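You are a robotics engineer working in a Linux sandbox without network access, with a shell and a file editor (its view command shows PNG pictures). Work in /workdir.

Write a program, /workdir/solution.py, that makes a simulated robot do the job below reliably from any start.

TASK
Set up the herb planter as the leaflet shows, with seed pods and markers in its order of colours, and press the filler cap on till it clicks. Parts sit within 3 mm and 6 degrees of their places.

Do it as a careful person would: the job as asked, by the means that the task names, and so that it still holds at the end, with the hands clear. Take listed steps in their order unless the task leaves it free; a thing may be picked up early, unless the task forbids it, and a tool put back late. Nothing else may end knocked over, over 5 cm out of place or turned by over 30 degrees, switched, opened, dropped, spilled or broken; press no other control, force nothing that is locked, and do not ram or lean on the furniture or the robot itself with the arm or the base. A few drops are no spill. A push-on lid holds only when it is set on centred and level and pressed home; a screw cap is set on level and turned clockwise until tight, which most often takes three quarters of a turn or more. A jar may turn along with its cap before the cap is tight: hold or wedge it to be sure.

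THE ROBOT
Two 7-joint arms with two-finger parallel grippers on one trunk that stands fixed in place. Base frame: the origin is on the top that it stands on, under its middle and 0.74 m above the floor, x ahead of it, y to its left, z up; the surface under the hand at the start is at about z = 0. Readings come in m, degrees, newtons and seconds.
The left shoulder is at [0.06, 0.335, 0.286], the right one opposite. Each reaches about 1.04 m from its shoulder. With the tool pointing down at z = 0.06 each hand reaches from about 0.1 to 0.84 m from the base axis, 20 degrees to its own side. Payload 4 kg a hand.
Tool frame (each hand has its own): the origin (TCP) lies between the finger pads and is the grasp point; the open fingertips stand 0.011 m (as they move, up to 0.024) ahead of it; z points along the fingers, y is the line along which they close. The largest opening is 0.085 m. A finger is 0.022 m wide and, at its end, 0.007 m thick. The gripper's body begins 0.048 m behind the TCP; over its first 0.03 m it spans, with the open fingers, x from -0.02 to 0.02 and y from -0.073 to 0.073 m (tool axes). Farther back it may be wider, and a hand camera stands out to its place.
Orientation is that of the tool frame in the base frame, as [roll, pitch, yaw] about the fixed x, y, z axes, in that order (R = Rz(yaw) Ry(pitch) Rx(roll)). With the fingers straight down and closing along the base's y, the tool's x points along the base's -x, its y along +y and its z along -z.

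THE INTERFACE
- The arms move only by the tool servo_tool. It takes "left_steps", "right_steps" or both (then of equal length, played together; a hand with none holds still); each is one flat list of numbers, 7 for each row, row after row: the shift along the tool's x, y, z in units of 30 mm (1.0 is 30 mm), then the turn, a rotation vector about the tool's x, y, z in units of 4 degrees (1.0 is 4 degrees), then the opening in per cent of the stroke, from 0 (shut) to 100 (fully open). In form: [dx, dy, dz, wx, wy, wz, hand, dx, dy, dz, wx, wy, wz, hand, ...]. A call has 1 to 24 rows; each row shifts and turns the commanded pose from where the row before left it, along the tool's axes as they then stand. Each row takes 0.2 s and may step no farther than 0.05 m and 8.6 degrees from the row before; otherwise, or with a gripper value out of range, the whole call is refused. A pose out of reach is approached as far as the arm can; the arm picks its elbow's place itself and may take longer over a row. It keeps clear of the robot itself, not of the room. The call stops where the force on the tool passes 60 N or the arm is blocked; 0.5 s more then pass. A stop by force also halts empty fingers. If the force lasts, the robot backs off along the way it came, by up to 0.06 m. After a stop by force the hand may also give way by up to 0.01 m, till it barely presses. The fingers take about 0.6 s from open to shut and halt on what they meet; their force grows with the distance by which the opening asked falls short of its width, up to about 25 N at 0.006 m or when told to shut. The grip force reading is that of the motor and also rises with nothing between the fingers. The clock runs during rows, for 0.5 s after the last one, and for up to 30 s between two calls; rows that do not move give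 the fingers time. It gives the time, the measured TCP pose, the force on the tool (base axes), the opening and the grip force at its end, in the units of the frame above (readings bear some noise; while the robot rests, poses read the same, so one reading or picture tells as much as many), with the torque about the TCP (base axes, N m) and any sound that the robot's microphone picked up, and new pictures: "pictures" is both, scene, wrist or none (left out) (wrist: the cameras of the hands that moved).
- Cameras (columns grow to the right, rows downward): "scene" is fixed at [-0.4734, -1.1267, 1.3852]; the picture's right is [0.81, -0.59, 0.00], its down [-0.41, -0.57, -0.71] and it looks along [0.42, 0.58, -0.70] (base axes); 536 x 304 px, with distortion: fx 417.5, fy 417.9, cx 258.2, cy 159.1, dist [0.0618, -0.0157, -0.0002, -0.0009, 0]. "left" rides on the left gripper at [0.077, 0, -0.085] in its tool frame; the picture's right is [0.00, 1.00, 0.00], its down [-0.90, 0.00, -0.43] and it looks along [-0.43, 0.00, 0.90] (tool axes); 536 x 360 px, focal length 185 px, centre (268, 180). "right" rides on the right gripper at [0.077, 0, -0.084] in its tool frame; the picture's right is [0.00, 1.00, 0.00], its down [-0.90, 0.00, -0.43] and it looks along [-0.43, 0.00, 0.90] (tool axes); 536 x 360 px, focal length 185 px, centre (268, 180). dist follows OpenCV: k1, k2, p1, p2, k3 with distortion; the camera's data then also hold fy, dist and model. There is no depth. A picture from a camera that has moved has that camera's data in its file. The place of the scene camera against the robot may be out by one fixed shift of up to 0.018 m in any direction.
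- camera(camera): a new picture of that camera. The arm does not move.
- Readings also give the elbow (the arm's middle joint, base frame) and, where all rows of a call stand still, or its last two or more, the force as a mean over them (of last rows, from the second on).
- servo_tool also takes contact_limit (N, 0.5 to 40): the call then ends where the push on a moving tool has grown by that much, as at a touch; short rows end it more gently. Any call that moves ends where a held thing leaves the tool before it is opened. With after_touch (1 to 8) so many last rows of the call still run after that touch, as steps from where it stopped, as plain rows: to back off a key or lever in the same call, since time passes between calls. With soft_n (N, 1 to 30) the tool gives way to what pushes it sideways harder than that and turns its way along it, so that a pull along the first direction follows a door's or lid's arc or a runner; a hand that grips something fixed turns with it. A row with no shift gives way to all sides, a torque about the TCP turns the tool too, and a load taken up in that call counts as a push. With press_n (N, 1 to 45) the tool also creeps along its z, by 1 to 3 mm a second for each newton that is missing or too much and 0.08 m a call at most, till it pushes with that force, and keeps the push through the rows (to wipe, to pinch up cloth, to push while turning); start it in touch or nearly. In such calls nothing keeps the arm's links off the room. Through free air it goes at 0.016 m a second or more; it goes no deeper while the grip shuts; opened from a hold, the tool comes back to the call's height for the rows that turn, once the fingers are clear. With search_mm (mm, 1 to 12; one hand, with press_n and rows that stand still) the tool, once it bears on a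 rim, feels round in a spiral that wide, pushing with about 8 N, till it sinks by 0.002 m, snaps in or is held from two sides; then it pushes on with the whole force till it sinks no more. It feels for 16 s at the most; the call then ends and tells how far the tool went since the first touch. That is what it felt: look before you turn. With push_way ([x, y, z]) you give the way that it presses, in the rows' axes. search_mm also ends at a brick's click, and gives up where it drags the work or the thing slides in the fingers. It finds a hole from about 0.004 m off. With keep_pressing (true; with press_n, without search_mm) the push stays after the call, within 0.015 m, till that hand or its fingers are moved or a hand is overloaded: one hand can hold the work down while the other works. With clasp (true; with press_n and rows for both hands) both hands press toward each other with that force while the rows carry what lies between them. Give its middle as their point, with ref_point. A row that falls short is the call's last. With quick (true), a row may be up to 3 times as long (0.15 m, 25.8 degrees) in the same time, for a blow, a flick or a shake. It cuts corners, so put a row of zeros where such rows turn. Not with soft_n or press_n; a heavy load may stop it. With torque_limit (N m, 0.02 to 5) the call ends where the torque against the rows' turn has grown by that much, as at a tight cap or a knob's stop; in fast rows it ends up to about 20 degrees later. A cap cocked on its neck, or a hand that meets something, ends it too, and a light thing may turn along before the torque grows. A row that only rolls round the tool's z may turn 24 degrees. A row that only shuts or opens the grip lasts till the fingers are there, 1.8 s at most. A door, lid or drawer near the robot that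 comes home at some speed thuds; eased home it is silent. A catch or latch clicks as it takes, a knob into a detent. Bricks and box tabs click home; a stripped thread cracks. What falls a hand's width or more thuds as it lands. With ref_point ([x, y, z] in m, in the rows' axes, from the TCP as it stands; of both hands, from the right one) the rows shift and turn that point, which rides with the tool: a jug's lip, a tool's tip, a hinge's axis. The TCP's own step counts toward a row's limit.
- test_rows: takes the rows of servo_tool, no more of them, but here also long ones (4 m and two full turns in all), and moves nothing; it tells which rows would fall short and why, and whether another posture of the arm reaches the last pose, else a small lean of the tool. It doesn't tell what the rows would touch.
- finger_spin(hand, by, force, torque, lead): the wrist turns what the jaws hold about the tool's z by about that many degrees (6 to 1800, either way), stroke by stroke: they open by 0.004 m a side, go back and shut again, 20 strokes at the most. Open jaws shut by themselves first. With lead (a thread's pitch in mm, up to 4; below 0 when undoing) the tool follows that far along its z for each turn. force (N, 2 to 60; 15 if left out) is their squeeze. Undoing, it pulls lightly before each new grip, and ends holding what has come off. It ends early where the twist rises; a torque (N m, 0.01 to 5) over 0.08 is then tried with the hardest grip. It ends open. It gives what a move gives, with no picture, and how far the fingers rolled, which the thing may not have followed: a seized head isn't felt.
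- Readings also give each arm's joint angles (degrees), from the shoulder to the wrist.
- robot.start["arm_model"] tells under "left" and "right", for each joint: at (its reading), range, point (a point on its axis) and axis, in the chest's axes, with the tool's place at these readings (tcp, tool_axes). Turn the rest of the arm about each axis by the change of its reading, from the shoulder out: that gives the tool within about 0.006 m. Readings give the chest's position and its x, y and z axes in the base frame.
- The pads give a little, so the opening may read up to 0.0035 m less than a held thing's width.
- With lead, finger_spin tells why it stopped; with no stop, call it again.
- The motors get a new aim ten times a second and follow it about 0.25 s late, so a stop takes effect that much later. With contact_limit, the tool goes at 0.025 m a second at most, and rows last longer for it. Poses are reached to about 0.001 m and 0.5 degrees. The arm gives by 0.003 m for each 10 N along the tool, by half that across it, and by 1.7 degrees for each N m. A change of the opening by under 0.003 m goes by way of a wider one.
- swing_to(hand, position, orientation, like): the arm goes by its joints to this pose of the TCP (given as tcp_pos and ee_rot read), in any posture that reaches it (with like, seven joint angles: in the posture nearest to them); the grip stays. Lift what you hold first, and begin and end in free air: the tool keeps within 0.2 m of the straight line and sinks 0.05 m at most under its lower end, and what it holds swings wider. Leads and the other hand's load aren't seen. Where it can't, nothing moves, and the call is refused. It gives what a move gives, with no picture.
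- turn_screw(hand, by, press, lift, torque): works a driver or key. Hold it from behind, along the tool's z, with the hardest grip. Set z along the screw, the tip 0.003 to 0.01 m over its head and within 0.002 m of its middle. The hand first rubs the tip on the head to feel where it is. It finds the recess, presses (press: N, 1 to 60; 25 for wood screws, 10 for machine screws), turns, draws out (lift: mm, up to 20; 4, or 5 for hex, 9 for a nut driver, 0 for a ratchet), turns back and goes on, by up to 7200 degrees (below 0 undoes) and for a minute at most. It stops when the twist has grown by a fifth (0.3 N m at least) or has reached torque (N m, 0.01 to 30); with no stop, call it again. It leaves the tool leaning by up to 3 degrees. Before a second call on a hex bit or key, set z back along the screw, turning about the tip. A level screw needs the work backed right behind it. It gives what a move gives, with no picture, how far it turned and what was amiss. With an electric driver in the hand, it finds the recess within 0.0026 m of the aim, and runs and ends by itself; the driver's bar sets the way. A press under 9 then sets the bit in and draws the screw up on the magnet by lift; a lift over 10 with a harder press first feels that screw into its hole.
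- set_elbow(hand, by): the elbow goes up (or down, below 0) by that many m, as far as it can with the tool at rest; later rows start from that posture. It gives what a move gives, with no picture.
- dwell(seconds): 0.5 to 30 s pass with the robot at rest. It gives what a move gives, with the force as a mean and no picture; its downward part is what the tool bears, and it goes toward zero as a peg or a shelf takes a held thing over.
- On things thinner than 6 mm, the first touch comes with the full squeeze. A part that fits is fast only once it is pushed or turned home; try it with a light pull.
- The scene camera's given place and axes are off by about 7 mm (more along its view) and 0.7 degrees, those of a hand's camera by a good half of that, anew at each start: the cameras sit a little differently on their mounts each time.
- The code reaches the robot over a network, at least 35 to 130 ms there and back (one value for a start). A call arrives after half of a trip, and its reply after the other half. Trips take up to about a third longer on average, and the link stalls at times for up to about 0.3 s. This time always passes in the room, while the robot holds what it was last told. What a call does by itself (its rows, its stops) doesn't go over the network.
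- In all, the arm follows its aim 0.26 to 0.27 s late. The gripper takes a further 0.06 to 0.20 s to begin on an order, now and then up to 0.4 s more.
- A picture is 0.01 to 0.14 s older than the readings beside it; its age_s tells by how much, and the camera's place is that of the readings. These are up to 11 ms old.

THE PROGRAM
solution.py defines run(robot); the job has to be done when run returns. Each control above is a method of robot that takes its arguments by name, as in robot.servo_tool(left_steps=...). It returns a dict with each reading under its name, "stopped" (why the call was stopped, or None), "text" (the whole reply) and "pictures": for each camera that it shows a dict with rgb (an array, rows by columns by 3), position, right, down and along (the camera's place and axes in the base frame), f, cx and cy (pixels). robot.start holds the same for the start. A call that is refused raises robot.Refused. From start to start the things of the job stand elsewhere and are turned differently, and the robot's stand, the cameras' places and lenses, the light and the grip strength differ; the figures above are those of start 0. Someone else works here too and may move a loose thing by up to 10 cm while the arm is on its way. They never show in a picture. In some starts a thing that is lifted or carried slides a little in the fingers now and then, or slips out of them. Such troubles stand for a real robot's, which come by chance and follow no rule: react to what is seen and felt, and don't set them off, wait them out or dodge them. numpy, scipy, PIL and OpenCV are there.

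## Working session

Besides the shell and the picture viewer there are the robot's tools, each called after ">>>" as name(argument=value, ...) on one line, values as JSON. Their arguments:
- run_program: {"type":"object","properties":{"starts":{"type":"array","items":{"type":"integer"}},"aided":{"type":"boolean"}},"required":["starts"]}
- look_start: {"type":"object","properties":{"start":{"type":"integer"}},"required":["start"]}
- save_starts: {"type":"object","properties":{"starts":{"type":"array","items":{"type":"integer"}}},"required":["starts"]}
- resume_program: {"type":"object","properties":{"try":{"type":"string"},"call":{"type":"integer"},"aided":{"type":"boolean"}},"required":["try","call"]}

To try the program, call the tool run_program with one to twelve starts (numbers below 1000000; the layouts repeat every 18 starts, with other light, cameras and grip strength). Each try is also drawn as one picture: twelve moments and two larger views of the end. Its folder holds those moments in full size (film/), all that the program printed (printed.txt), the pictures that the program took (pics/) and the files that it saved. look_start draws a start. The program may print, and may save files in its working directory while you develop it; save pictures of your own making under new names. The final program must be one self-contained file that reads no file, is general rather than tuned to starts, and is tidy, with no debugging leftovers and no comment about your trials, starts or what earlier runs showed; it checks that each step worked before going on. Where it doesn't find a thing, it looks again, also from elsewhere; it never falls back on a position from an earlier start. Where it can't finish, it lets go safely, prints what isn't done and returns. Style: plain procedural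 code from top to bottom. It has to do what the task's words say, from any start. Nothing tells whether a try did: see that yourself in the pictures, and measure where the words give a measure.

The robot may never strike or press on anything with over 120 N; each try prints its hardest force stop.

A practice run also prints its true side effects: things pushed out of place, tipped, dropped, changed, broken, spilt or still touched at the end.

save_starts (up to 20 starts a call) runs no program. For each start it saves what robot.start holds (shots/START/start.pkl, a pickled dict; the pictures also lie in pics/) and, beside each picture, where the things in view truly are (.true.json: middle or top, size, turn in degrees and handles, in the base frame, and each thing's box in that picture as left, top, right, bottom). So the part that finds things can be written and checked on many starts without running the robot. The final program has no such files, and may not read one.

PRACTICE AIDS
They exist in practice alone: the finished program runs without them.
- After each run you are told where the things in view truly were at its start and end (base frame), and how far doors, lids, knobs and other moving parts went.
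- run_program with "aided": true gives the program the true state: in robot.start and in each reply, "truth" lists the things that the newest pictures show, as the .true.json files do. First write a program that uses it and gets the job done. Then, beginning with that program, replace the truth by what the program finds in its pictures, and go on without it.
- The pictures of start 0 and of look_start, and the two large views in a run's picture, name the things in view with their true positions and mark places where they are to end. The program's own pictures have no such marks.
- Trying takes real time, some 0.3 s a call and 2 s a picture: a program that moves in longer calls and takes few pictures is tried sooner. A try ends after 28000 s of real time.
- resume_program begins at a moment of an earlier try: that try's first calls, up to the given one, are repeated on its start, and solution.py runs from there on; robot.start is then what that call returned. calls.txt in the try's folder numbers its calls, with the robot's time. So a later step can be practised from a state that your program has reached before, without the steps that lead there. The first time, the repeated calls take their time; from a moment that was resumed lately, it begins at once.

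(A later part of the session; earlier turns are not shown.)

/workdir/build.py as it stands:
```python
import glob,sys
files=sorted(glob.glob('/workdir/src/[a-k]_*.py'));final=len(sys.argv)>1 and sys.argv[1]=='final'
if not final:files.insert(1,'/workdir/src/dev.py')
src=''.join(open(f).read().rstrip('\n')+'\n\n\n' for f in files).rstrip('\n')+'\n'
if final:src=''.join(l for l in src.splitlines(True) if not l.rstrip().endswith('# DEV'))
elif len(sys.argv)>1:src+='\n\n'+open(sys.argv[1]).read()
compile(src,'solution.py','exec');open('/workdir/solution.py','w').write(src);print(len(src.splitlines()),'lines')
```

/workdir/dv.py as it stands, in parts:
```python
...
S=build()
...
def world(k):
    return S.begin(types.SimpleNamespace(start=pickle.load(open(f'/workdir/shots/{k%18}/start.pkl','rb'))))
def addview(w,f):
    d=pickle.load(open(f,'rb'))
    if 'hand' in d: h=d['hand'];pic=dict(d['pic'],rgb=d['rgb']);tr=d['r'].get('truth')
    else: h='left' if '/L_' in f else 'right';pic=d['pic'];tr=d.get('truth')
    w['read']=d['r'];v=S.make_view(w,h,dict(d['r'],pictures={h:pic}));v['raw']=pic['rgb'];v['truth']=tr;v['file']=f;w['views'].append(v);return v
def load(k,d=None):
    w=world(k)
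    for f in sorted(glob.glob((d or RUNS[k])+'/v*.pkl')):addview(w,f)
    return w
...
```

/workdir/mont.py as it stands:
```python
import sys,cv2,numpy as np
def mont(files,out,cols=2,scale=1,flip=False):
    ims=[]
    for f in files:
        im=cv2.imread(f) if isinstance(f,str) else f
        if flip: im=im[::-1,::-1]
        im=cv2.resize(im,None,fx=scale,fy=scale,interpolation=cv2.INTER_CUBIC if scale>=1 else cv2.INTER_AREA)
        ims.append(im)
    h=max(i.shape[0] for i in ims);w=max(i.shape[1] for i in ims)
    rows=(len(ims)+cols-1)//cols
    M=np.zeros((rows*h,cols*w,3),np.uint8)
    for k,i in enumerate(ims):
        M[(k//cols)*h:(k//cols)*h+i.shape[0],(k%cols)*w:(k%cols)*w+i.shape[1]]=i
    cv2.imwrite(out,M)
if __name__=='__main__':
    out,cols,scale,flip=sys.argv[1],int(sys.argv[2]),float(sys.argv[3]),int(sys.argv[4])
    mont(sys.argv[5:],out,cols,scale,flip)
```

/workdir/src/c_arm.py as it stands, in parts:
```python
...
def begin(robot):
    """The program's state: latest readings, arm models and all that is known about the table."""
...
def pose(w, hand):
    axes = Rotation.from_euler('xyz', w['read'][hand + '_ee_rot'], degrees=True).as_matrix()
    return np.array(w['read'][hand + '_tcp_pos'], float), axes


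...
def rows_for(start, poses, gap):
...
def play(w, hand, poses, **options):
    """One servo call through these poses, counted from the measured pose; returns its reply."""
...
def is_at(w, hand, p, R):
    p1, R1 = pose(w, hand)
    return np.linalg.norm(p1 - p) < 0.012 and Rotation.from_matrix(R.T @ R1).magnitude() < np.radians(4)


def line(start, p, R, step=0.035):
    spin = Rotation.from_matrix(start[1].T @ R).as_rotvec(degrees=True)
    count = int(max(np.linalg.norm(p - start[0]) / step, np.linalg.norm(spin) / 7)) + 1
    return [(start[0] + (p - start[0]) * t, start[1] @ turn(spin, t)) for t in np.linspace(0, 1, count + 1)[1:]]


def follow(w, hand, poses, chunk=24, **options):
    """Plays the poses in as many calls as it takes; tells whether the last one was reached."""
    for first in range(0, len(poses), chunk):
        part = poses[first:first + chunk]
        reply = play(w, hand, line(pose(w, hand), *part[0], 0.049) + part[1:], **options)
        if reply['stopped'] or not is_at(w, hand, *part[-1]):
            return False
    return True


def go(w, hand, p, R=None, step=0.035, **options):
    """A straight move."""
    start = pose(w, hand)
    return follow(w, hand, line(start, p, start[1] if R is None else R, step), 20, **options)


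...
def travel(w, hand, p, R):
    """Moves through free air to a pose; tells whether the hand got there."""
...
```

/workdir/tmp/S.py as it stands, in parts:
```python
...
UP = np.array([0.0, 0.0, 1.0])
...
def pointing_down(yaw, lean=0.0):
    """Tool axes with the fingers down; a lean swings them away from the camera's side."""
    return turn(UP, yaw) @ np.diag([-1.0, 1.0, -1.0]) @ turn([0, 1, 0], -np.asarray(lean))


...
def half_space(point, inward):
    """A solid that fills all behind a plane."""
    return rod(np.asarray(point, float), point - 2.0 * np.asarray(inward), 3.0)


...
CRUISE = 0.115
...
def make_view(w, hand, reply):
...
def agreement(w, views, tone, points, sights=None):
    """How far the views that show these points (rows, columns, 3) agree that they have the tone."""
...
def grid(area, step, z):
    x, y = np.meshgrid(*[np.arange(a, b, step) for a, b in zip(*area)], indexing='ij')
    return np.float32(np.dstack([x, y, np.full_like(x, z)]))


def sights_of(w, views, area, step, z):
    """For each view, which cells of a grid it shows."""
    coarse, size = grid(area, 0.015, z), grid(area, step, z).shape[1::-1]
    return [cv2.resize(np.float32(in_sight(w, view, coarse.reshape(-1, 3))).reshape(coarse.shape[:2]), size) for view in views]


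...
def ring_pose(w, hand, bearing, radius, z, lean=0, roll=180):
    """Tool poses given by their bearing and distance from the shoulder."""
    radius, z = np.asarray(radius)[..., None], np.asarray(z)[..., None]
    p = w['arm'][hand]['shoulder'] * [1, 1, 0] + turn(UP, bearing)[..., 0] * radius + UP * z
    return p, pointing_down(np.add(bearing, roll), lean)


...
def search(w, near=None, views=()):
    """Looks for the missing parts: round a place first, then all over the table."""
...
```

```bash
cd /workdir && awk '/PICK purple pod/,/PICK yellow pod/' runs/012_start4/printed.txt | cut -c1-150; grep -n "survey\|calibrate\|PICK\|order\|bounds" runs/012_start4/printed.txt | head -12 | cut -c1-60; sed -n '1,140p' runs/012_start4/printed.txt | grep -v "pic\|spot" | cut -c1-100 | awk 'NR>22' | head -90
```

```text
PICK purple pod right lean 0 total 2.8 [ 0.482 -0.547  0.008] tilt 0 goal -42
   . r 1032.2 n 14 p [ 0.483 -0.548  0.211] err [ 1.  -1.2  0.5] 0.2 sw 14 roll 177 q7 10.2 F [-0.6, -0.2, -0.1] w 0.0854   
   . r 1033.1 n 1 p [ 0.483 -0.548  0.212] err [0.4 0.5 0.3] 0.1 sw 13 roll 177 q7 10.1 F [0.5, 0.3, 0.6] w 0.0854   
   pic 90
  AUDIT purple pod [ 1.1 -2.   0. ] tilt 0/0 
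   . r 1034.6 n 1 p [ 0.484 -0.548  0.211] err [ 0.6  0.6 -0.1] 0.1 sw 14 roll 177 q7 10.1 F [-0.8, -0.8, -0.3] w 0.0614   
   . r 1036.9 n 8 p [ 0.484 -0.549  0.102] err [ 0.4 -0.3 -0.3] 0.4 sw 13 roll 178 q7 14.3 F [0.6, 0.3, -0.1] w 0.0614   
   . r 1037.7 n 1 p [ 0.484 -0.549  0.102] err [0.1 0.  0. ] 0.1 sw 13 roll 177 q7 14.3 F [0.1, 0.6, -0.4] w 0.0614   
   pic 91
  AUDIT purple pod [ 1.1 -1.8  0. ] tilt 0/0 
   . r 1039.2 n 3 p [ 0.484 -0.548  0.089] err [ 0.6  0.3 -0.3] 0.3 sw 15 roll 178 q7 16.3 F [0.7, -0.7, -0.2] w 0.0614 {'contact_limit': 4}  
   . r 1040.0 n 1 p [ 0.484 -0.548  0.089] err [ 0.6  0.7 -0.3] 0.5 sw 15 roll 176 q7 15.1 F [-0.3, -0.4, 0.2] w 0.0614   
   . r 1040.8 n 1 p [ 0.483 -0.55   0.09 ] err [-0.1 -1.  -0. ] 0.4 sw 15 roll 178 q7 16.4 F [-1.4, 0.0, -0.4] w 0.0614   
   . r 1041.7 n 1 p [ 0.482 -0.549  0.09 ] err [-0.7 -0.2  0.3] 0.4 sw 14 roll 178 q7 16.1 F [-0.5, 0.0, -1.0] w 0.0614   
   . r 1042.6 n 1 p [ 0.483 -0.548  0.089] err [-0.   0.5 -0.8] 0.5 sw 15 roll 177 q7 15.3 F [-0.2, 0.0, -1.0] w 0.0614   
   . r 1043.4 n 1 p [ 0.483 -0.549  0.09 ] err [ 0.1 -0.5  0.4] 0.4 sw 14 roll 178 q7 16.0 F [-0.1, 0.7, -0.4] w 0.0614   
   . r 1045.3 n 1 p [ 0.483 -0.549  0.09 ] err [0.1 0.  0.1] 0.0 sw 14 roll 178 q7 16.0 F [-0.1, 0.5, 0.4] w 0.0342   
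   . r 1048.6 n 13 p [ 0.483 -0.549  0.211] err [-0.6  0.4 -0.2] 0.0 sw 13 roll 178 q7 10.7 F [0.0, 0.3, -0.9] w 0.0342   
PUT purple pod score 1.1 [ 0.3717 -0.1315  0.0214]
   . r 1051.8 n 12 p [ 0.374 -0.131  0.213] err [ 1.5 -0.1  1.6] 0.3 sw -0 roll 178 q7 -0.6 F [-0.2, 0.3, -0.2] w 0.0342   
   . r 1052.7 n 1 p [ 0.374 -0.132  0.213] err [ 0.2 -0.4 -0.1] 0.2 sw -0 roll 178 q7 -0.4 F [0.3, 0.5, 0.1] w 0.0342   
   pic 92
  hold purple pod match 0.76 80 first 0.76 shift [-0.1  0.2 -0.8] [ 0.1 -0.6 -0. ]
  AUDIT purple pod [ 1.3  0.1 -0.5] tilt 0/1; purple pod [ 1.6 -0.   0.3] tilt 1/1 
   . r 1054.2 n 4 p [ 0.372 -0.131  0.174] err [-0. -0. -0.] 0.4 sw 0 roll 177 q7 -0.5 F [0.3, 0.4, -0.2] w 0.0342   
   . r 1055.0 n 1 p [ 0.372 -0.132  0.174] err [ 0.  -0.3 -0.2] 0.0 sw 0 roll 177 q7 -0.4 F [0.4, 0.8, -1.2] w 0.0342   
   pic 93
  hold purple pod match 0.69 81 first 0.69 shift [ 1.3  0.1 -0.2] [0.1 1.2 0. ]
  AUDIT purple pod [2.  0.1 0.2] tilt 0/1; purple pod [2.5 0.2 0.4] tilt 1/1 
   . r 1055.9 n 1 p [ 0.372 -0.131  0.164] err [0.4 0.2 0.5] 0.3 sw 1 roll 178 q7 0.4 F [-0.1, -0.4, -0.2] w 0.0342   
   . r 1056.7 n 1 p [ 0.372 -0.131  0.164] err [0.3 0.2 0. ] 0.3 sw 1 roll 177 q7 -0.1 F [0.5, 0.5, -0.2] w 0.0342   
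   . r 1061.4 n 20 p [ 0.371 -0.13   0.105] err [-0.5  0.5 -0.7] 0.3 sw 1 roll 177 q7 0.9 F [0.4, 0.3, 0.1] w 0.0342 {'contact_limit': 4}  
   . r 1062.6 n 4 p [ 0.372 -0.131  0.104] err [ 0.4 -0.   9.5] 0.3 sw 1 roll 177 q7 0.7 F [-0.3, 0.5, 0.5] w 0.0342 {'contact_limit': 4} stopped in r
  lower (np.float64(0.0), 0) [ 0.4 -0.   1.5]
   . r 1063.6 n 1 p [ 0.372 -0.131  0.104] err [-0.5 -0.4 -0.2] 0.0 sw 1 roll 177 q7 0.7 F [0.1, -0.1, 0.1] w 0.042   
   . r 1065.2 n 5 p [ 0.372 -0.131  0.152] err [ 0.2 -0.1  0.2] 0.1 sw 0 roll 177 q7 -0.1 F [0.3, 1.0, -1.1] w 0.042   
   . r 1066.5 n 1 p [ 0.372 -0.131  0.151] err [ 0.   0.  -0.4] 0.0 sw 1 roll 177 q7 -0.1 F [0.5, 0.2, -0.8] w 0.0851   
   . r 1067.3 n 1 p [ 0.372 -0.131  0.151] err [0. 0. 0.] 0.0 sw 1 roll 177 q7 -0.1 F [-0.1, 0.0, 0.6] w 0.0851   
   pic 94
CONFIRM purple pod ('0.84 31', array([-0.9, -0.7,  0.2]), 0.1)
  AUDIT purple pod [ 2.7  0.5 -0.6] tilt 0/0 
PICK yellow pod right lean 10 total 2.8 [ 0.6002 -0.4615  0.    ] tilt 0 goal 42
28:calibrate [('tank', [0.3668, -0.1723, 0.0], 0.0, 0.86)] [
29:bounds [0.25, 0.17, 0.43]
30:order (0, 1, 2, 3) 9.6028 8.0694
97:survey 412 views 27 need 0.3541
98:calibrate [('deck', [0.3296, 0.0934, 0.0088], 0.1, 0.96),
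127:PICK deck right lean 10 total 3.0 [0.3296 0.0934 0.0088]
169:survey 4 views 2 need 0.0557
170:calibrate [('deck', [0.3679, -0.1736, 0.0611], 0.4, 0.93
172:PICK cap left lean -10 total 2.7 [0.4785 0.2207 0.008 ] 
219:PICK gauge left lean 10 total 3.2 [0.6432 0.096  0.    ]
267:PICK cup left lean 0 total 3.0 [ 0.1974 -0.1947 -0.    ]
770:survey 45 views 13 need 0.1261
elbow left -10 -18
   . l 40.8 n 7 p [0.362 0.346 0.31 ] err [-0.3 -0.4  0.1] 0.3 sw 10 roll 242 q7 -90.5 F [0.2, 0.2, 
elbow left 10 1
   . l 47.3 n 7 p [0.353 0.337 0.328] err [-0.1  0.3  0.8] 0.3 sw 3 roll 197 q7 -38.0 F [0.1, 0.2, -
elbow left 3 -21
   . l 55.4 n 6 p [0.39  0.33  0.339] err [ 0.6 -0.2 -0.8] 0.6 sw -19 roll 161 q7 18.0 F [-0.2, 0.1,
   . r 57.4 n 7 p [0.278 0.141 0.178] err [-1.9  0.1 -1.9] 0.6 sw -5 roll 180 q7 -2.5 F [0.2, 0.6, 0
   . r 58.3 n 1 p [0.278 0.141 0.178] err [ 0.4 -0.4  0.3] 0.3 sw -4 roll 180 q7 -2.5 F [0.2, -0.4, 
   . r 61.5 n 11 p [0.395 0.069 0.181] err [0.5 0.6 0.6] 0.4 sw 7 roll 125 q7 -47.2 F [-0.4, -0.7, -
   . r 62.3 n 1 p [0.394 0.069 0.181] err [-0.3  0.2  0. ] 0.2 sw 7 roll 125 q7 -47.2 F [0.1, -0.3, 
   . r 67.1 n 18 p [ 0.528 -0.551  0.181] err [-3.7 -1.1  0.6] 0.2 sw 5 roll 235 q7 60.4 F [-0.7, 0.
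   . r 68.0 n 1 p [ 0.528 -0.551  0.181] err [0.6 0.1 0.8] 0.2 sw 5 roll 235 q7 60.2 F [0.4, -0.7, 0
   . r 71.7 n 13 p [ 0.08  -0.55   0.182] err [ 1.  -1.   2.2] 0.4 sw 3 roll 325 q7 150.2 F [-0.4, 0
   . r 72.5 n 1 p [ 0.08  -0.551  0.182] err [ 0.1 -0.3 -0.2] 0.5 sw 4 roll 325 q7 149.7 F [1.1, 0.7
   . r 74.8 n 5 p [ 0.096 -0.738  0.18 ] err [ 0.3  0.9 -0.3] 0.3 sw 9 roll 312 q7 140.9 F [0.1, 0.2
   . r 75.7 n 1 p [ 0.096 -0.738  0.181] err [ 0.2 -0.2  0.9] 0.3 sw 10 roll 312 q7 140.8 F [0.5, -0
   . r 79.1 n 11 p [ 0.457 -0.662  0.182] err [-1.   2.1  1.5] 0.2 sw 24 roll 180 q7 20.5 F [0.1, 0.
   . r 79.9 n 1 p [ 0.457 -0.662  0.181] err [-0.2 -0.1 -0.3] 0.2 sw 24 roll 180 q7 20.8 F [0.1, 0.3
   . r 83.8 n 13 p [ 0.266 -0.256  0.179] err [-0.1 -0.9 -0.6] 0.6 sw -3 roll 124 q7 -57.6 F [-1.1, 
   . r 84.6 n 1 p [ 0.267 -0.256  0.179] err [ 0.8 -0.2  0. ] 0.3 sw -2 roll 125 q7 -56.9 F [0.0, 0.
   . r 90.1 n 21 p [ 0.18  -0.147  0.179] err [-1.6 -0.4 -0.4] 0.3 sw -2 roll 222 q7 42.1 F [-0.4, -
   . r 93.5 n 14 p [ 0.098 -0.114  0.18 ] err [-0.2 -0.8 -0.1] 0.3 sw -1 roll 286 q7 105.8 F [-0.2, 
   . r 94.4 n 1 p [ 0.098 -0.114  0.18 ] err [ 0.   0.  -0.1] 0.2 sw -1 roll 285 q7 105.8 F [0.7, -0
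   . r 97.6 n 9 p [0.151 0.181 0.18 ] err [ 1.  -0.6 -0.1] 0.3 sw 2 roll 269 q7 92.4 F [-0.3, 0.6, -
   . r 98.4 n 1 p [0.151 0.181 0.18 ] err [-0.3 -0.3  0.3] 0.1 sw 2 roll 269 q7 92.5 F [0.7, 0.7, 0.
   . r 100.5 n 4 p [0.28  0.142 0.179] err [ 0.6  0.3 -0.8] 0.4 sw 5 roll 270 q7 95.1 F [0.8, 0.6, 0
   . r 101.4 n 1 p [0.28  0.142 0.179] err [-0.3  0.3 -0.2] 0.1 sw 4 roll 270 q7 94.9 F [-0.4, 0.1, 
   . r 106.7 n 20 p [ 0.398 -0.486  0.301] err [-1.2 -0.3  0.3] 0.4 sw 15 roll 202 q7 36.6 F [-0.8, 
   . r 108.7 n 7 p [ 0.247 -0.6    0.342] err [-1.8  0.9  1.7] 0.3 sw 8 roll 180 q7 7.4 F [0.4, 0.2,
   . l 110.9 n 7 p [0.571 0.239 0.18 ] err [-0.8 -0.8 -0.2] 0.5 sw -40 roll 162 q7 31.3 F [0.0, 0.6,
   . l 111.8 n 1 p [0.572 0.239 0.18 ] err [0.3 0.3 0.1] 0.1 sw -40 roll 162 q7 31.2 F [-0.5, 1.0, 0
   . l 113.6 n 4 p [0.531 0.11  0.18 ] err [ 0.   0.2 -0.2] 0.2 sw -38 roll 162 q7 29.6 F [-0.5, -0.
   . l 114.4 n 1 p [0.531 0.11  0.18 ] err [-0.1 -0.4 -0.2] 0.1 sw -38 roll 162 q7 29.6 F [0.6, -0.4
   . l 117.0 n 8 p [0.442 0.196 0.181] err [-0.1  0.2  1.1] 0.4 sw -40 roll 198 q7 -0.4 F [-0.1, 0.2
   . l 119.0 n 7 p [0.341 0.262 0.18 ] err [-1.  -0.4  0.4] 0.4 sw -45 roll 235 q7 -30.5 F [-0.6, -0
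   . l 120.5 n 4 p [0.278 0.292 0.179] err [ 1.3  0.3 -0.8] 0.4 sw -52 roll 255 q7 -43.7 F [-0.3, 0.
elbow left -52 -25
   . l 123.2 n 1 p [0.278 0.293 0.179] err [-0.2  0.2  0. ] 0.1 sw -25 roll 255 q7 -69.5 F [0.3, -0.
   . l 125.6 n 7 p [0.364 0.118 0.18 ] err [0.6 0.5 0.4] 0.4 sw -32 roll 232 q7 -42.7 F [0.4, -0.8, 
   . l 127.6 n 7 p [ 0.363 -0.074  0.18 ] err [ 0.2 -0.5  0.2] 0.4 sw -29 roll 212 q7 -26.6 F [0.0, 
   . l 128.4 n 1 p [ 0.358 -0.095  0.18 ] err [ 0.1  0.8 -0.1] 0.3 sw -29 roll 210 q7 -25.0 F [-0.3,
   . l 129.3 n 1 p [ 0.358 -0.095  0.18 ] err [0.  0.2 0.3] 0.2 sw -30 roll 210 q7 -25.0 F [-0.5, 0.
   . l 132.0 n 8 p [ 0.312 -0.121  0.181] err [ 0.2 -0.2  0.9] 0.4 sw -24 roll 170 q7 12.0 F [-0.5, 
   . l 134.2 n 7 p [ 0.268 -0.145  0.18 ] err [ 0.2 -0.9 -0. ] 0.3 sw -23 roll 133 q7 49.0 F [-0.7, 
   . l 135.8 n 5 p [ 0.238 -0.158  0.18 ] err [ 0.3  1.  -0.5] 0.2 sw -21 roll 107 q7 73.4 F [-0.1, 
   . l 136.6 n 1 p [ 0.238 -0.158  0.179] err [ 0.1 -0.3 -0.1] 0.1 sw -21 roll 107 q7 73.4 F [0.8, 1
   . l 139.9 n 7 p [-0.003 -0.16   0.181] err [-0.6  0.2  0.8] 0.3 sw -20 roll 107 q7 72.2 F [0.4, 0
   . l 141.3 n 1 p [-0.029 -0.183  0.18 ] err [ 1.  -0.4  0.3] 0.3 sw -13 roll 107 q7 66.8 F [0.8, -
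   . l 142.9 n 1 p [-0.03  -0.183  0.18 ] err [-1.  -0.6  0.2] 0.1 sw -13 roll 108 q7 66.7 F [-0.1, 
survey 412 views 27 need 0.3541
calibrate [('deck', [0.3296, 0.0934, 0.0088], 0.1, 0.96), ('tank', [0.3668, -0.1722, 0.0], 0.0, 0.81
 0.34 0.34 0.32 0.31 0.31 0.3  0.29 0.26 0.26]
  AUDIT deck [-0.4 -0.6  0.3] tilt 0/0; green pod [0.1 0.  0. ] tilt 0/0; green marker [-0.1 -0.2 -0
PICK deck right lean 10 total 3.0 [0.3296 0.0934 0.0088] tilt 0 goal -108
   . l 175.2 n 8 p [ 0.22  -0.105  0.227] err [ 1.1  0.4 -1.5] 0.3 sw -24 roll 123 q7 59.6 F [-1.2, 
   . l 177.4 n 8 p [0.374 0.074 0.278] err [0.6 0.2 0.3] 0.3 sw -27 roll 140 q7 45.5 F [0.2, 0.7, -0
   . l 179.5 n 7 p [0.402 0.278 0.328] err [-0.7 -1.4  1.3] 0.3 sw -25 roll 157 q7 26.9 F [0.3, -1.2
   . l 180.5 n 2 p [0.39 0.33 0.34] err [-0.1  0.  -0.1] 0.3 sw -23 roll 161 q7 21.0 F [0.4, -0.4, -
   . r 186.2 n 21 p [0.402 0.015 0.186] err [1.2 0.  0.7] 0.3 sw 20 roll 202 q7 37.8 F [-0.7, -0.1, 
   . r 188.2 n 3 p [0.331 0.095 0.165] err [ 1.2 -0.6 -1.5] 0.3 sw 17 roll 204 q7 37.6 F [0.9, 1.1, 
   . r 189.0 n 1 p [0.331 0.095 0.164] err [ 0.1  0.  -0.2] 0.1 sw 17 roll 204 q7 37.6 F [0.0, -0.3,
  AUDIT deck [-0.3 -0.5  0.2] tilt 0/0 
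   . r 190.7 n 1 p [0.33  0.095 0.165] err [ 0.2 -0.   0.3] 0.1 sw 17 roll 204 q7 37.7 F [0.0, -0.8,
   . r 192.7 n 7 p [0.329 0.096 0.075] err [-0.9  0.3  0.2] 0.3 sw 18 roll 203 q7 39.9 F [0.1, 0.3, 
   . r 193.5 n 1 p [0.329 0.096 0.075] err [0.1 0.  0.4] 0.0 sw 18 roll 203 q7 39.9 F [-0.4, -0.7, 0
```

```bash
cd /workdir && python - <<'E'
p='/workdir/src/c_arm.py';s=open(p).read()
old=s[s.index("def follow("):s.index("def go(")]
new='''def follow(w, hand, poses, chunk=16, **options):
    """Plays the poses in as many calls as it takes; tells whether the last one was reached."""
    poses = [each for a, b in zip(poses[:1] + poses, poses) for each in line(a, *b, 0.049, 8.4)]
    for first in range(0, len(poses), chunk):
        part = poses[first:first + chunk]
        rows = (line(pose(w, hand), *part[0], 0.049, 8.4) + part[1:])[:24]
        if play(w, hand, rows, **options)['stopped'] or not is_at(w, hand, *rows[-1]):
            return False
    return is_at(w, hand, *poses[-1])


'''
s=s.replace(old,new)
s=s.replace("def line(start, p, R, step=0.035):","def line(start, p, R, step=0.035, degrees=7):").replace("np.linalg.norm(spin) / 7)) + 1","np.linalg.norm(spin) / degrees)) + 1")
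s=s.replace("R, step), 20, **options)","R, step), 22, **options)")
open(p,'w').write(s)
E
cat > x1.py <<'E'
def run(robot):
    w=begin(robot);w['room']=[half_space(UP*CRUISE,UP)]
    def probe(h,poses,tag):
        r=robot.test_rows(**{h+'_steps':rows_for(pose(w,h),poses,w['gap'][h])});print('TEST',tag,{k:v for k,v in r.items() if k!='pictures'})
    travel(w,'right',*ring_pose(w,'right',-55,0.33,0.34));print(w['read']['right_elbow'])
    travel(w,'left',np.array([0.25,0.0,0.25]),pointing_down(180+0-30))
    for yaw in(225,135,45):
        R=pointing_down(yaw);travel(w,'left',np.array([0.1,-0.08,0.25]),R);print(w['read']['left_elbow'],w['read']['right_elbow'])
        for z in(0.25,0.08):
            probe('left',[(np.array([0.06,-0.1-0.01*k,z]),R) for k in range(20)],f'yaw {yaw} z {z} y=-.1-.01k')
        probe('left',[(np.array([0.28-0.01*k,-0.33,0.08]),R) for k in range(20)],f'yaw {yaw} x=.28-.01k')
    R=pointing_down(180);travel(w,'left',np.array([0.3,0.0,0.25]),R)
    for yaw in(180,90):
        R=pointing_down(yaw-40);travel(w,'left',np.array([0.28,0.05,0.25]),R)
        probe('left',[(np.array([0.24-0.01*k,0.0,0.07]),R) for k in range(20)],f'trunk yaw {yaw-40} x=.24-.01k')
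    travel(w,'left',np.array([0.38,0.33,0.3]),pointing_down(196))
    R=pointing_down(180);travel(w,'left',np.array([0.36,0.3,0.2]),R)
    probe('left',[(np.array([0.36-0.01*k,0.3,0.07]),R) for k in range(20)],f'own x=.36-.01k')
    for yaw in(270,320,340,355,370):
        print('YAW',yaw);travel(w,'left',np.array([0.366,0.227,0.17]),pointing_down(yaw))
    print(' '*2500)
E
python build.py x1.py
```

```text
1545 lines
```

>>> run_program(starts=[10])

```text
start 10: the program ran to its end; ended at 90 s after 57 calls; force stops 0; side effects: none; picture: runs/013_start10/film.png
truly, at the start (base frame, m): planter deck middle [0.33, 0.451, 0.025], turned -177.0 degrees; pod cup middle [0.171, 0.035, 0.02], turned 129.0 degrees; basil seed pod middle [0.183, 0.197, 0.034], turned 159.0 degrees; sprouting dome middle [0.236, -0.215, 0.025], turned 73.0 degrees; basil marker middle [0.332, 0.571, 0.03], turned -90.0 degrees; pod cup middle [0.624, -0.038, 0.03], turned 103.0 degrees; chive seed pod middle [0.221, -0.049, 0.042], turned -81.0 degrees; sprouting dome middle [0.476, -0.182, 0.028], turned -106.0 degrees; chive marker middle [0.472, 0.571, 0.03], turned -90.0 degrees; pod cup middle [0.332, 0.041, 0.038], turned -13.0 degrees; dill seed pod middle [0.353, -0.074, 0.042], turned -112.0 degrees; sprouting dome middle [0.486, 0.092, 0.02], turned 167.0 degrees; dill marker middle [0.262, 0.571, 0.03], turned -90.0 degrees; pod cup middle [0.107, -0.008, 0.03], turned 36.0 degrees; thyme seed pod middle [0.215, 0.127, 0.034], turned 28.0 degrees; sprouting dome middle [0.439, -0.285, 0.02], turned 67.0 degrees
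truly, at the end (base frame, m): planter deck middle [0.33, 0.451, 0.025], turned -177.0 degrees; pod cup middle [0.171, 0.035, 0.02], turned 129.0 degrees; basil seed pod middle [0.183, 0.197, 0.034], turned 159.0 degrees; sprouting dome middle [0.236, -0.215, 0.025], turned 73.0 degrees; basil marker middle [0.332, 0.571, 0.03], turned -90.0 degrees; pod cup middle [0.624, -0.038, 0.03], turned 103.0 degrees; chive seed pod middle [0.221, -0.049, 0.042], turned -81.0 degrees; sprouting dome middle [0.476, -0.182, 0.028], turned -106.0 degrees; chive marker middle [0.472, 0.571, 0.03], turned -90.0 degrees; pod cup middle [0.332, 0.041, 0.038], turned -13.0 degrees; dill seed pod middle [0.353, -0.074, 0.042], turned -112.0 degrees; sprouting dome middle [0.486, 0.092, 0.02], turned 167.0 degrees; dill marker middle [0.262, 0.571, 0.03], turned -90.0 degrees; pod cup middle [0.107, -0.008, 0.03], turned 36.0 degrees; thyme seed pod middle [0.215, 0.127, 0.034], turned 28.0 degrees; sprouting dome middle [0.439, -0.285, 0.02], turned 67.0 degrees
```

```bash
cd /workdir && cut -c1-520 runs/013_start10/printed.txt | sed 's/F \[.*//' | head -100
```

```text
   . r 3.9 n 16 p [ 0.463 -0.328  0.332] err [ 0.5  0.2 -0.1] 0.3 sw 8 roll 252 q7 79.7 
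   . r 5.2 n 4 p [ 0.44  -0.408  0.335] err [ 0.4 -0.4  1.2] 0.2 sw 9 roll 236 q7 64.3 
   . r 8.9 n 15 p [ 0.249 -0.601  0.342] err [-0.7 -0.4  1.8] 0.2 sw 3 roll 180 q7 4.4 
[0.0832, -0.3373, 0.7102]
   . l 10.9 n 7 p [0.506 0.372 0.258] err [ 0.6 -1.3  0.2] 0.2 sw -10 roll 287 q7 -116.5 
   . l 13.0 n 7 p [0.474 0.23  0.256] err [-1.3  0.8  0.9] 0.2 sw -3 roll 259 q7 -93.5 
elbow left -3 -21
   . l 17.6 n 7 p [0.403 0.108 0.254] err [ 0.3 -0.1  0.8] 0.1 sw -12 roll 230 q7 -57.1 
   . l 19.6 n 7 p [0.297 0.023 0.251] err [-1.1  0.1 -0.1] 0.3 sw -6 roll 201 q7 -34.7 
elbow left -6 -18
   . l 22.7 n 3 p [0.25 0.   0.25] err [-0.2  0.1  0.4] 0.1 sw -14 roll 189 q7 -14.8 
   . l 24.7 n 7 p [ 0.169 -0.054  0.251] err [ 0.6 -0.2  0.6] 0.4 sw -22 roll 248 q7 -66.5 
   . l 26.3 n 5 p [ 0.1   -0.081  0.25 ] err [-0.3 -0.6 -0.4] 0.3 sw -30 roll 290 q7 -102.2 
[-0.0567, 0.1717, 0.6563] [0.0832, -0.3373, 0.7102]
TEST yaw 225 z 0.25 y=-.1-.01k {'stopped': None, 'text': "left hand would fall short: row 14, 15, 16, 17, 18, 19, 20 (row 14: the arm would meet the robot's body; short by 0.009 m and 0.0 degrees; no clear posture reaches the last pose from here)", 'left hand would fall short': "row 14, 15, 16, 17, 18, 19, 20 (row 14: the arm would meet the robot's body; short by 0.009 m and 0.0 degrees; no clear posture reaches the last pose from here)"}
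TEST yaw 225 z 0.08 y=-.1-.01k {'stopped': None, 'text': "left hand would fall short: row 15, 16, 17, 18, 19, 20 (row 15: the arm would meet the robot's body; short by 0.013 m and 0.0 degrees; no clear posture reaches the last pose from here)", 'left hand would fall short': "row 15, 16, 17, 18, 19, 20 (row 15: the arm would meet the robot's body; short by 0.013 m and 0.0 degrees; no clear posture reaches the last pose from here)"}
TEST yaw 225 x=.28-.01k {'stopped': None, 'text': 'left hand would fall short: row 13, 14, 15, 16, 17, 18, 19, 20 (row 13: the arm would meet the other arm; short by 0.011 m and 0.0 degrees; no clear posture reaches the last pose from here)', 'left hand would fall short': 'row 13, 14, 15, 16, 17, 18, 19, 20 (row 13: the arm would meet the other arm; short by 0.011 m and 0.0 degrees; no clear posture reaches the last pose from here)'}
   . l 28.6 n 7 p [ 0.1   -0.08   0.251] err [0.7 0.6 0.9] 0.4 sw -21 roll 244 q7 -63.7 
   . l 30.6 n 7 p [ 0.1  -0.08  0.25] err [ 0.1 -0.1 -0.5] 0.3 sw -15 roll 200 q7 -24.4 
[0.003, 0.1924, 0.6799] [0.0832, -0.3373, 0.7102]
TEST yaw 135 z 0.25 y=-.1-.01k {'stopped': None, 'text': 'left hand would fall short: row 14, 15, 16, 17, 18, 19, 20 (row 14: the arm would meet the other arm; short by 0.01 m and 0.0 degrees; no clear posture reaches the last pose from here)', 'left hand would fall short': 'row 14, 15, 16, 17, 18, 19, 20 (row 14: the arm would meet the other arm; short by 0.01 m and 0.0 degrees; no clear posture reaches the last pose from here)'}
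TEST yaw 135 z 0.08 y=-.1-.01k {'stopped': None, 'text': 'left hand would fall short: row 11, 12, 13, 14, 15, 16, 17, 18, 19, 20 (row 11: the arm would meet the other arm; short by 0.007 m and 0.0 degrees; no clear posture reaches the last pose from here)', 'left hand would fall short': 'row 11, 12, 13, 14, 15, 16, 17, 18, 19, 20 (row 11: the arm would meet the other arm; short by 0.007 m and 0.0 degrees; no clear posture reaches the last pose from here)'}
TEST yaw 135 x=.28-.01k {'stopped': None, 'text': 'left hand would fall short: row 13, 14, 15, 16, 17, 18, 19, 20 (row 13: the arm would meet the other arm; short by 0.01 m and 0.0 degrees; no clear posture reaches the last pose from here)', 'left hand would fall short': 'row 13, 14, 15, 16, 17, 18, 19, 20 (row 13: the arm would meet the other arm; short by 0.01 m and 0.0 degrees; no clear posture reaches the last pose from here)'}
   . l 32.8 n 7 p [ 0.099 -0.08   0.249] err [-0.7 -0.1 -0.8] 0.3 sw -11 roll 155 q7 16.8 
   . l 34.9 n 7 p [ 0.1  -0.08  0.25] err [-0.  -0.2  0.2] 0.2 sw -7 roll 110 q7 58.4 
elbow left -7 -17
[-0.0024, 0.1898, 0.6776] [0.0832, -0.3373, 0.7102]
TEST yaw 45 z 0.25 y=-.1-.01k {'stopped': None, 'text': 'left hand would fall short: row 14, 15, 16, 17, 18, 19, 20 (row 14: the arm would meet the other arm; short by 0.009 m and 0.0 degrees; no clear posture reaches the last pose from here)', 'left hand would fall short': 'row 14, 15, 16, 17, 18, 19, 20 (row 14: the arm would meet the other arm; short by 0.009 m and 0.0 degrees; no clear posture reaches the last pose from here)'}
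TEST yaw 45 z 0.08 y=-.1-.01k {'stopped': None, 'text': 'left hand would fall short: row 11, 12, 13, 14, 15, 16, 17, 18, 19, 20 (row 11: the arm would meet the other arm; short by 0.007 m and 0.0 degrees; no clear posture reaches the last pose from here)', 'left hand would fall short': 'row 11, 12, 13, 14, 15, 16, 17, 18, 19, 20 (row 11: the arm would meet the other arm; short by 0.007 m and 0.0 degrees; no clear posture reaches the last pose from here)'}
TEST yaw 45 x=.28-.01k {'stopped': None, 'text': 'left hand would fall short: row 11, 12, 13, 14, 15, 16, 17, 18, 19, 20 (row 11: the arm would meet the other arm; short by 0.007 m and 0.0 degrees; no clear posture reaches the last pose from here)', 'left hand would fall short': 'row 11, 12, 13, 14, 15, 16, 17, 18, 19, 20 (row 11: the arm would meet the other arm; short by 0.007 m and 0.0 degrees; no clear posture reaches the last pose from here)'}
   . l 38.7 n 7 p [ 0.175 -0.064  0.25 ] err [0.5 0.  0.2] 0.2 sw -25 roll 146 q7 37.3 
   . l 40.7 n 7 p [ 0.246 -0.035  0.25 ] err [ 0.6 -0.3 -0.1] 0.2 sw -34 roll 183 q7 8.2 
   . l 42.5 n 6 p [0.3  0.   0.25] err [ 0.   0.1 -0.5] 0.2 sw -43 roll 214 q7 -16.9 
   . l 44.4 n 6 p [0.28  0.05  0.252] err [ 0.1 -0.1  1.5] 0.3 sw -26 roll 170 q7 15.3 
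TEST trunk yaw 140 x=.24-.01k {'stopped': None, 'text': "left hand would fall short: row 20 (row 20: the arm would meet the robot's body; short by 0.01 m and 0.0 degrees; no clear posture reaches the last pose from here)", 'left hand would fall short': "row 20 (row 20: the arm would meet the robot's body; short by 0.01 m and 0.0 degrees; no clear posture reaches the last pose from here)"}
   . l 46.5 n 7 p [0.28 0.05 0.25] err [-0.  -0.2 -0.7] 0.2 sw -17 roll 125 q7 52.2 
   . l 48.5 n 7 p [0.28 0.05 0.25] err [-0.1  0.5  0.1] 0.2 sw -13 roll 81 q7 91.9 
TEST trunk yaw 50 x=.24-.01k {'stopped': None, 'text': "left hand would fall short: row 19, 20 (row 19: the arm would meet the robot's body; short by 0.009 m and 0.0 degrees; no clear posture reaches the last pose from here)", 'left hand would fall short': "row 19, 20 (row 19: the arm would meet the robot's body; short by 0.009 m and 0.0 degrees; no clear posture reaches the last pose from here)"}
   . l 50.7 n 7 p [0.342 0.133 0.266] err [-0.4  0.2 -0.2] 0.1 sw -16 roll 111 q7 64.1 
   . l 52.7 n 7 p [0.376 0.224 0.283] err [ 0.7 -0.4  0.8] 0.4 sw -20 roll 141 q7 38.5 
   . l 54.7 n 7 p [0.381 0.318 0.298] err [-0.1 -0.4  0.5] 0.2 sw -29 roll 172 q7 15.9 
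   . l 55.5 n 1 p [0.381 0.33  0.3  ] err [ 0.7  0.  -0.2] 0.5 sw -32 roll 176 q7 12.8 
   . l 56.7 n 3 p [0.36  0.299 0.201] err [-0.5 -0.9  0.8] 0.2 sw -27 roll 160 q7 26.9 
TEST own x=.36-.01k {'stopped': None, 'text': 'left hand would fall short: row 9, 10, 11, 12, 13, 14, 15, 16, 17, 18, 19, 20 (row 9: joint 4 at its end (1 is at the shoulder); short by 0.009 m and 0.0 degrees; no clear posture reaches the last pose from here; it does with the tool turned by [-21.0, 21.0, 0.0] degrees about the base axes)', 'left hand would fall short': 'row 9, 10, 11, 12, 13, 14, 15, 16, 17, 18, 19, 20 (row 9: joint 4 at its end (1 is at the shoulder); short by 0.009 m and 0.0 degrees; no clear pos
YAW 270
   . l 58.8 n 7 p [0.366 0.264 0.185] err [ 1.2  0.6 -0. ] 0.3 sw -46 roll 211 q7 -7.7 
   . l 60.8 n 7 p [0.366 0.227 0.17 ] err [0.4 0.2 0.1] 0.2 sw -63 roll 261 q7 -45.9 
elbow left -63 -24
YAW 320
   . l 64.9 n 7 p [0.365 0.227 0.17 ] err [-1.1 -0.2  0.2] 0.2 sw -34 roll 305 q7 -111.5 
   . l 65.7 n 1 p [0.366 0.227 0.17 ] err [ 0.3 -0.1 -0.4] 0.2 sw -35 roll 311 q7 -115.8 
YAW 340
   . l 66.9 n 3 p [0.366 0.228 0.17 ] err [ 0.2  0.5 -0.1] 0.5 sw -41 roll 330 q7 -130.4 
YAW 355
   . l 68.2 n 3 p [0.366 0.227 0.17 ] err [-0.3 -0.3  0.1] 0.3 sw -47 roll 346 q7 -142.3 
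YAW 370
   . l 70.8 n 10 p [0.366 0.226 0.169] err [ 0.1 -0.3 -0.8] 0.2 sw -31 roll 297 q7 -106.0 
   . l 73.2 n 9 p [0.366 0.227 0.17 ] err [0.3 0.5 0.4] 0.2 sw -21 roll 252 q7 -71.4 
   . l 75.8 n 10 p [0.365 0.226 0.17 ] err [-0.8 -0.5  0.1] 0.2 sw -14 roll 203 q7 -30.5 
   . l 78.2 n 9 p [0.367 0.227 0.17 ] err [0.9 0.3 0.2] 0.3 sw -10 roll 157 q7 9.8 
elbow left -10 -21
   . l 82.5 n 10 p [0.366 0.227 0.17 ] err [-0.2  0.1  0.1] 0.3 sw -14 roll 107 q7 64.8 
   . l 84.9 n 9 p [0.366 0.227 0.17 ] err [ 0.3 -0.  -0. ] 0.4 sw -10 roll 61 q7 105.0 
elbow left -10 -19
   . l 89.1 n 10 p [0.366 0.227 0.171] err [-0.1  0.3  0.6] 0.3 sw -13 roll 13 q7 158.1 
   . l 90.1 n 2 p [0.366 0.227 0.17 ] err [0.1 0.  0.2] 0.0 sw -12 roll 1 q7 168.2 
                                                                                                                                                                                                                                                                                                                                                                                                                                                                                                                                        
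```

```bash
cd /workdir && cat >> dv.py <<'E'
def rundir(d,upto=999,start=None):
    import re
    k=int(re.search(r'start(\d+)',d).group(1));w=world(k);fs=sorted(glob.glob(f'/workdir/runs/{d}/v*.pkl'))[:upto]
    st=pickle.load(open(fs[-1],'rb'))['state'];w['mount']=st['mount']
    for f in fs:
        v=addview(w,f);v['held']=bool(pickle.load(open(f,'rb'))['state']['held'])
    w['all']=list(w['views']);w['views']=[v for v in w['views'] if not v['held']];w.update({a:b for a,b in st.items() if b is not None});return w
E
cat > t10.py <<'E'
from dv import *
w=rundir('012_start10');s=w['robot'].start;r=w['read'];w['read']=s
V=[S.make_view(w,h,s) for h in S.HANDS]+w['views'];tank=w['things'][0];x,y,_=tank['p']
area=np.array([0.0,y-0.9]),np.array([x+0.6,y+0.9]);cells=S.grid(area,0.004,0);si=S.sights_of(w,V,area,0.004,0)
ink=S.agreement(w,V,'ink',cells,si)
a=np.uint8(np.clip(ink*600,0,255));b=np.uint8(np.clip(np.sum(si,0)*100,0,255))
mont([cv2.resize(cv2.cvtColor(i[::-1,::-1],8),None,fx=1.5,fy=1.5) for i in(a,b)]+[s['pictures']['left']['rgb'][::-1,::-1,::-1],w['views'][-4]['raw'][::-1,::-1,::-1]],'tmp/a.png',2)
E
OMP_NUM_THREADS=1 timeout 200 python t10.py
```

```text
(no output)
```

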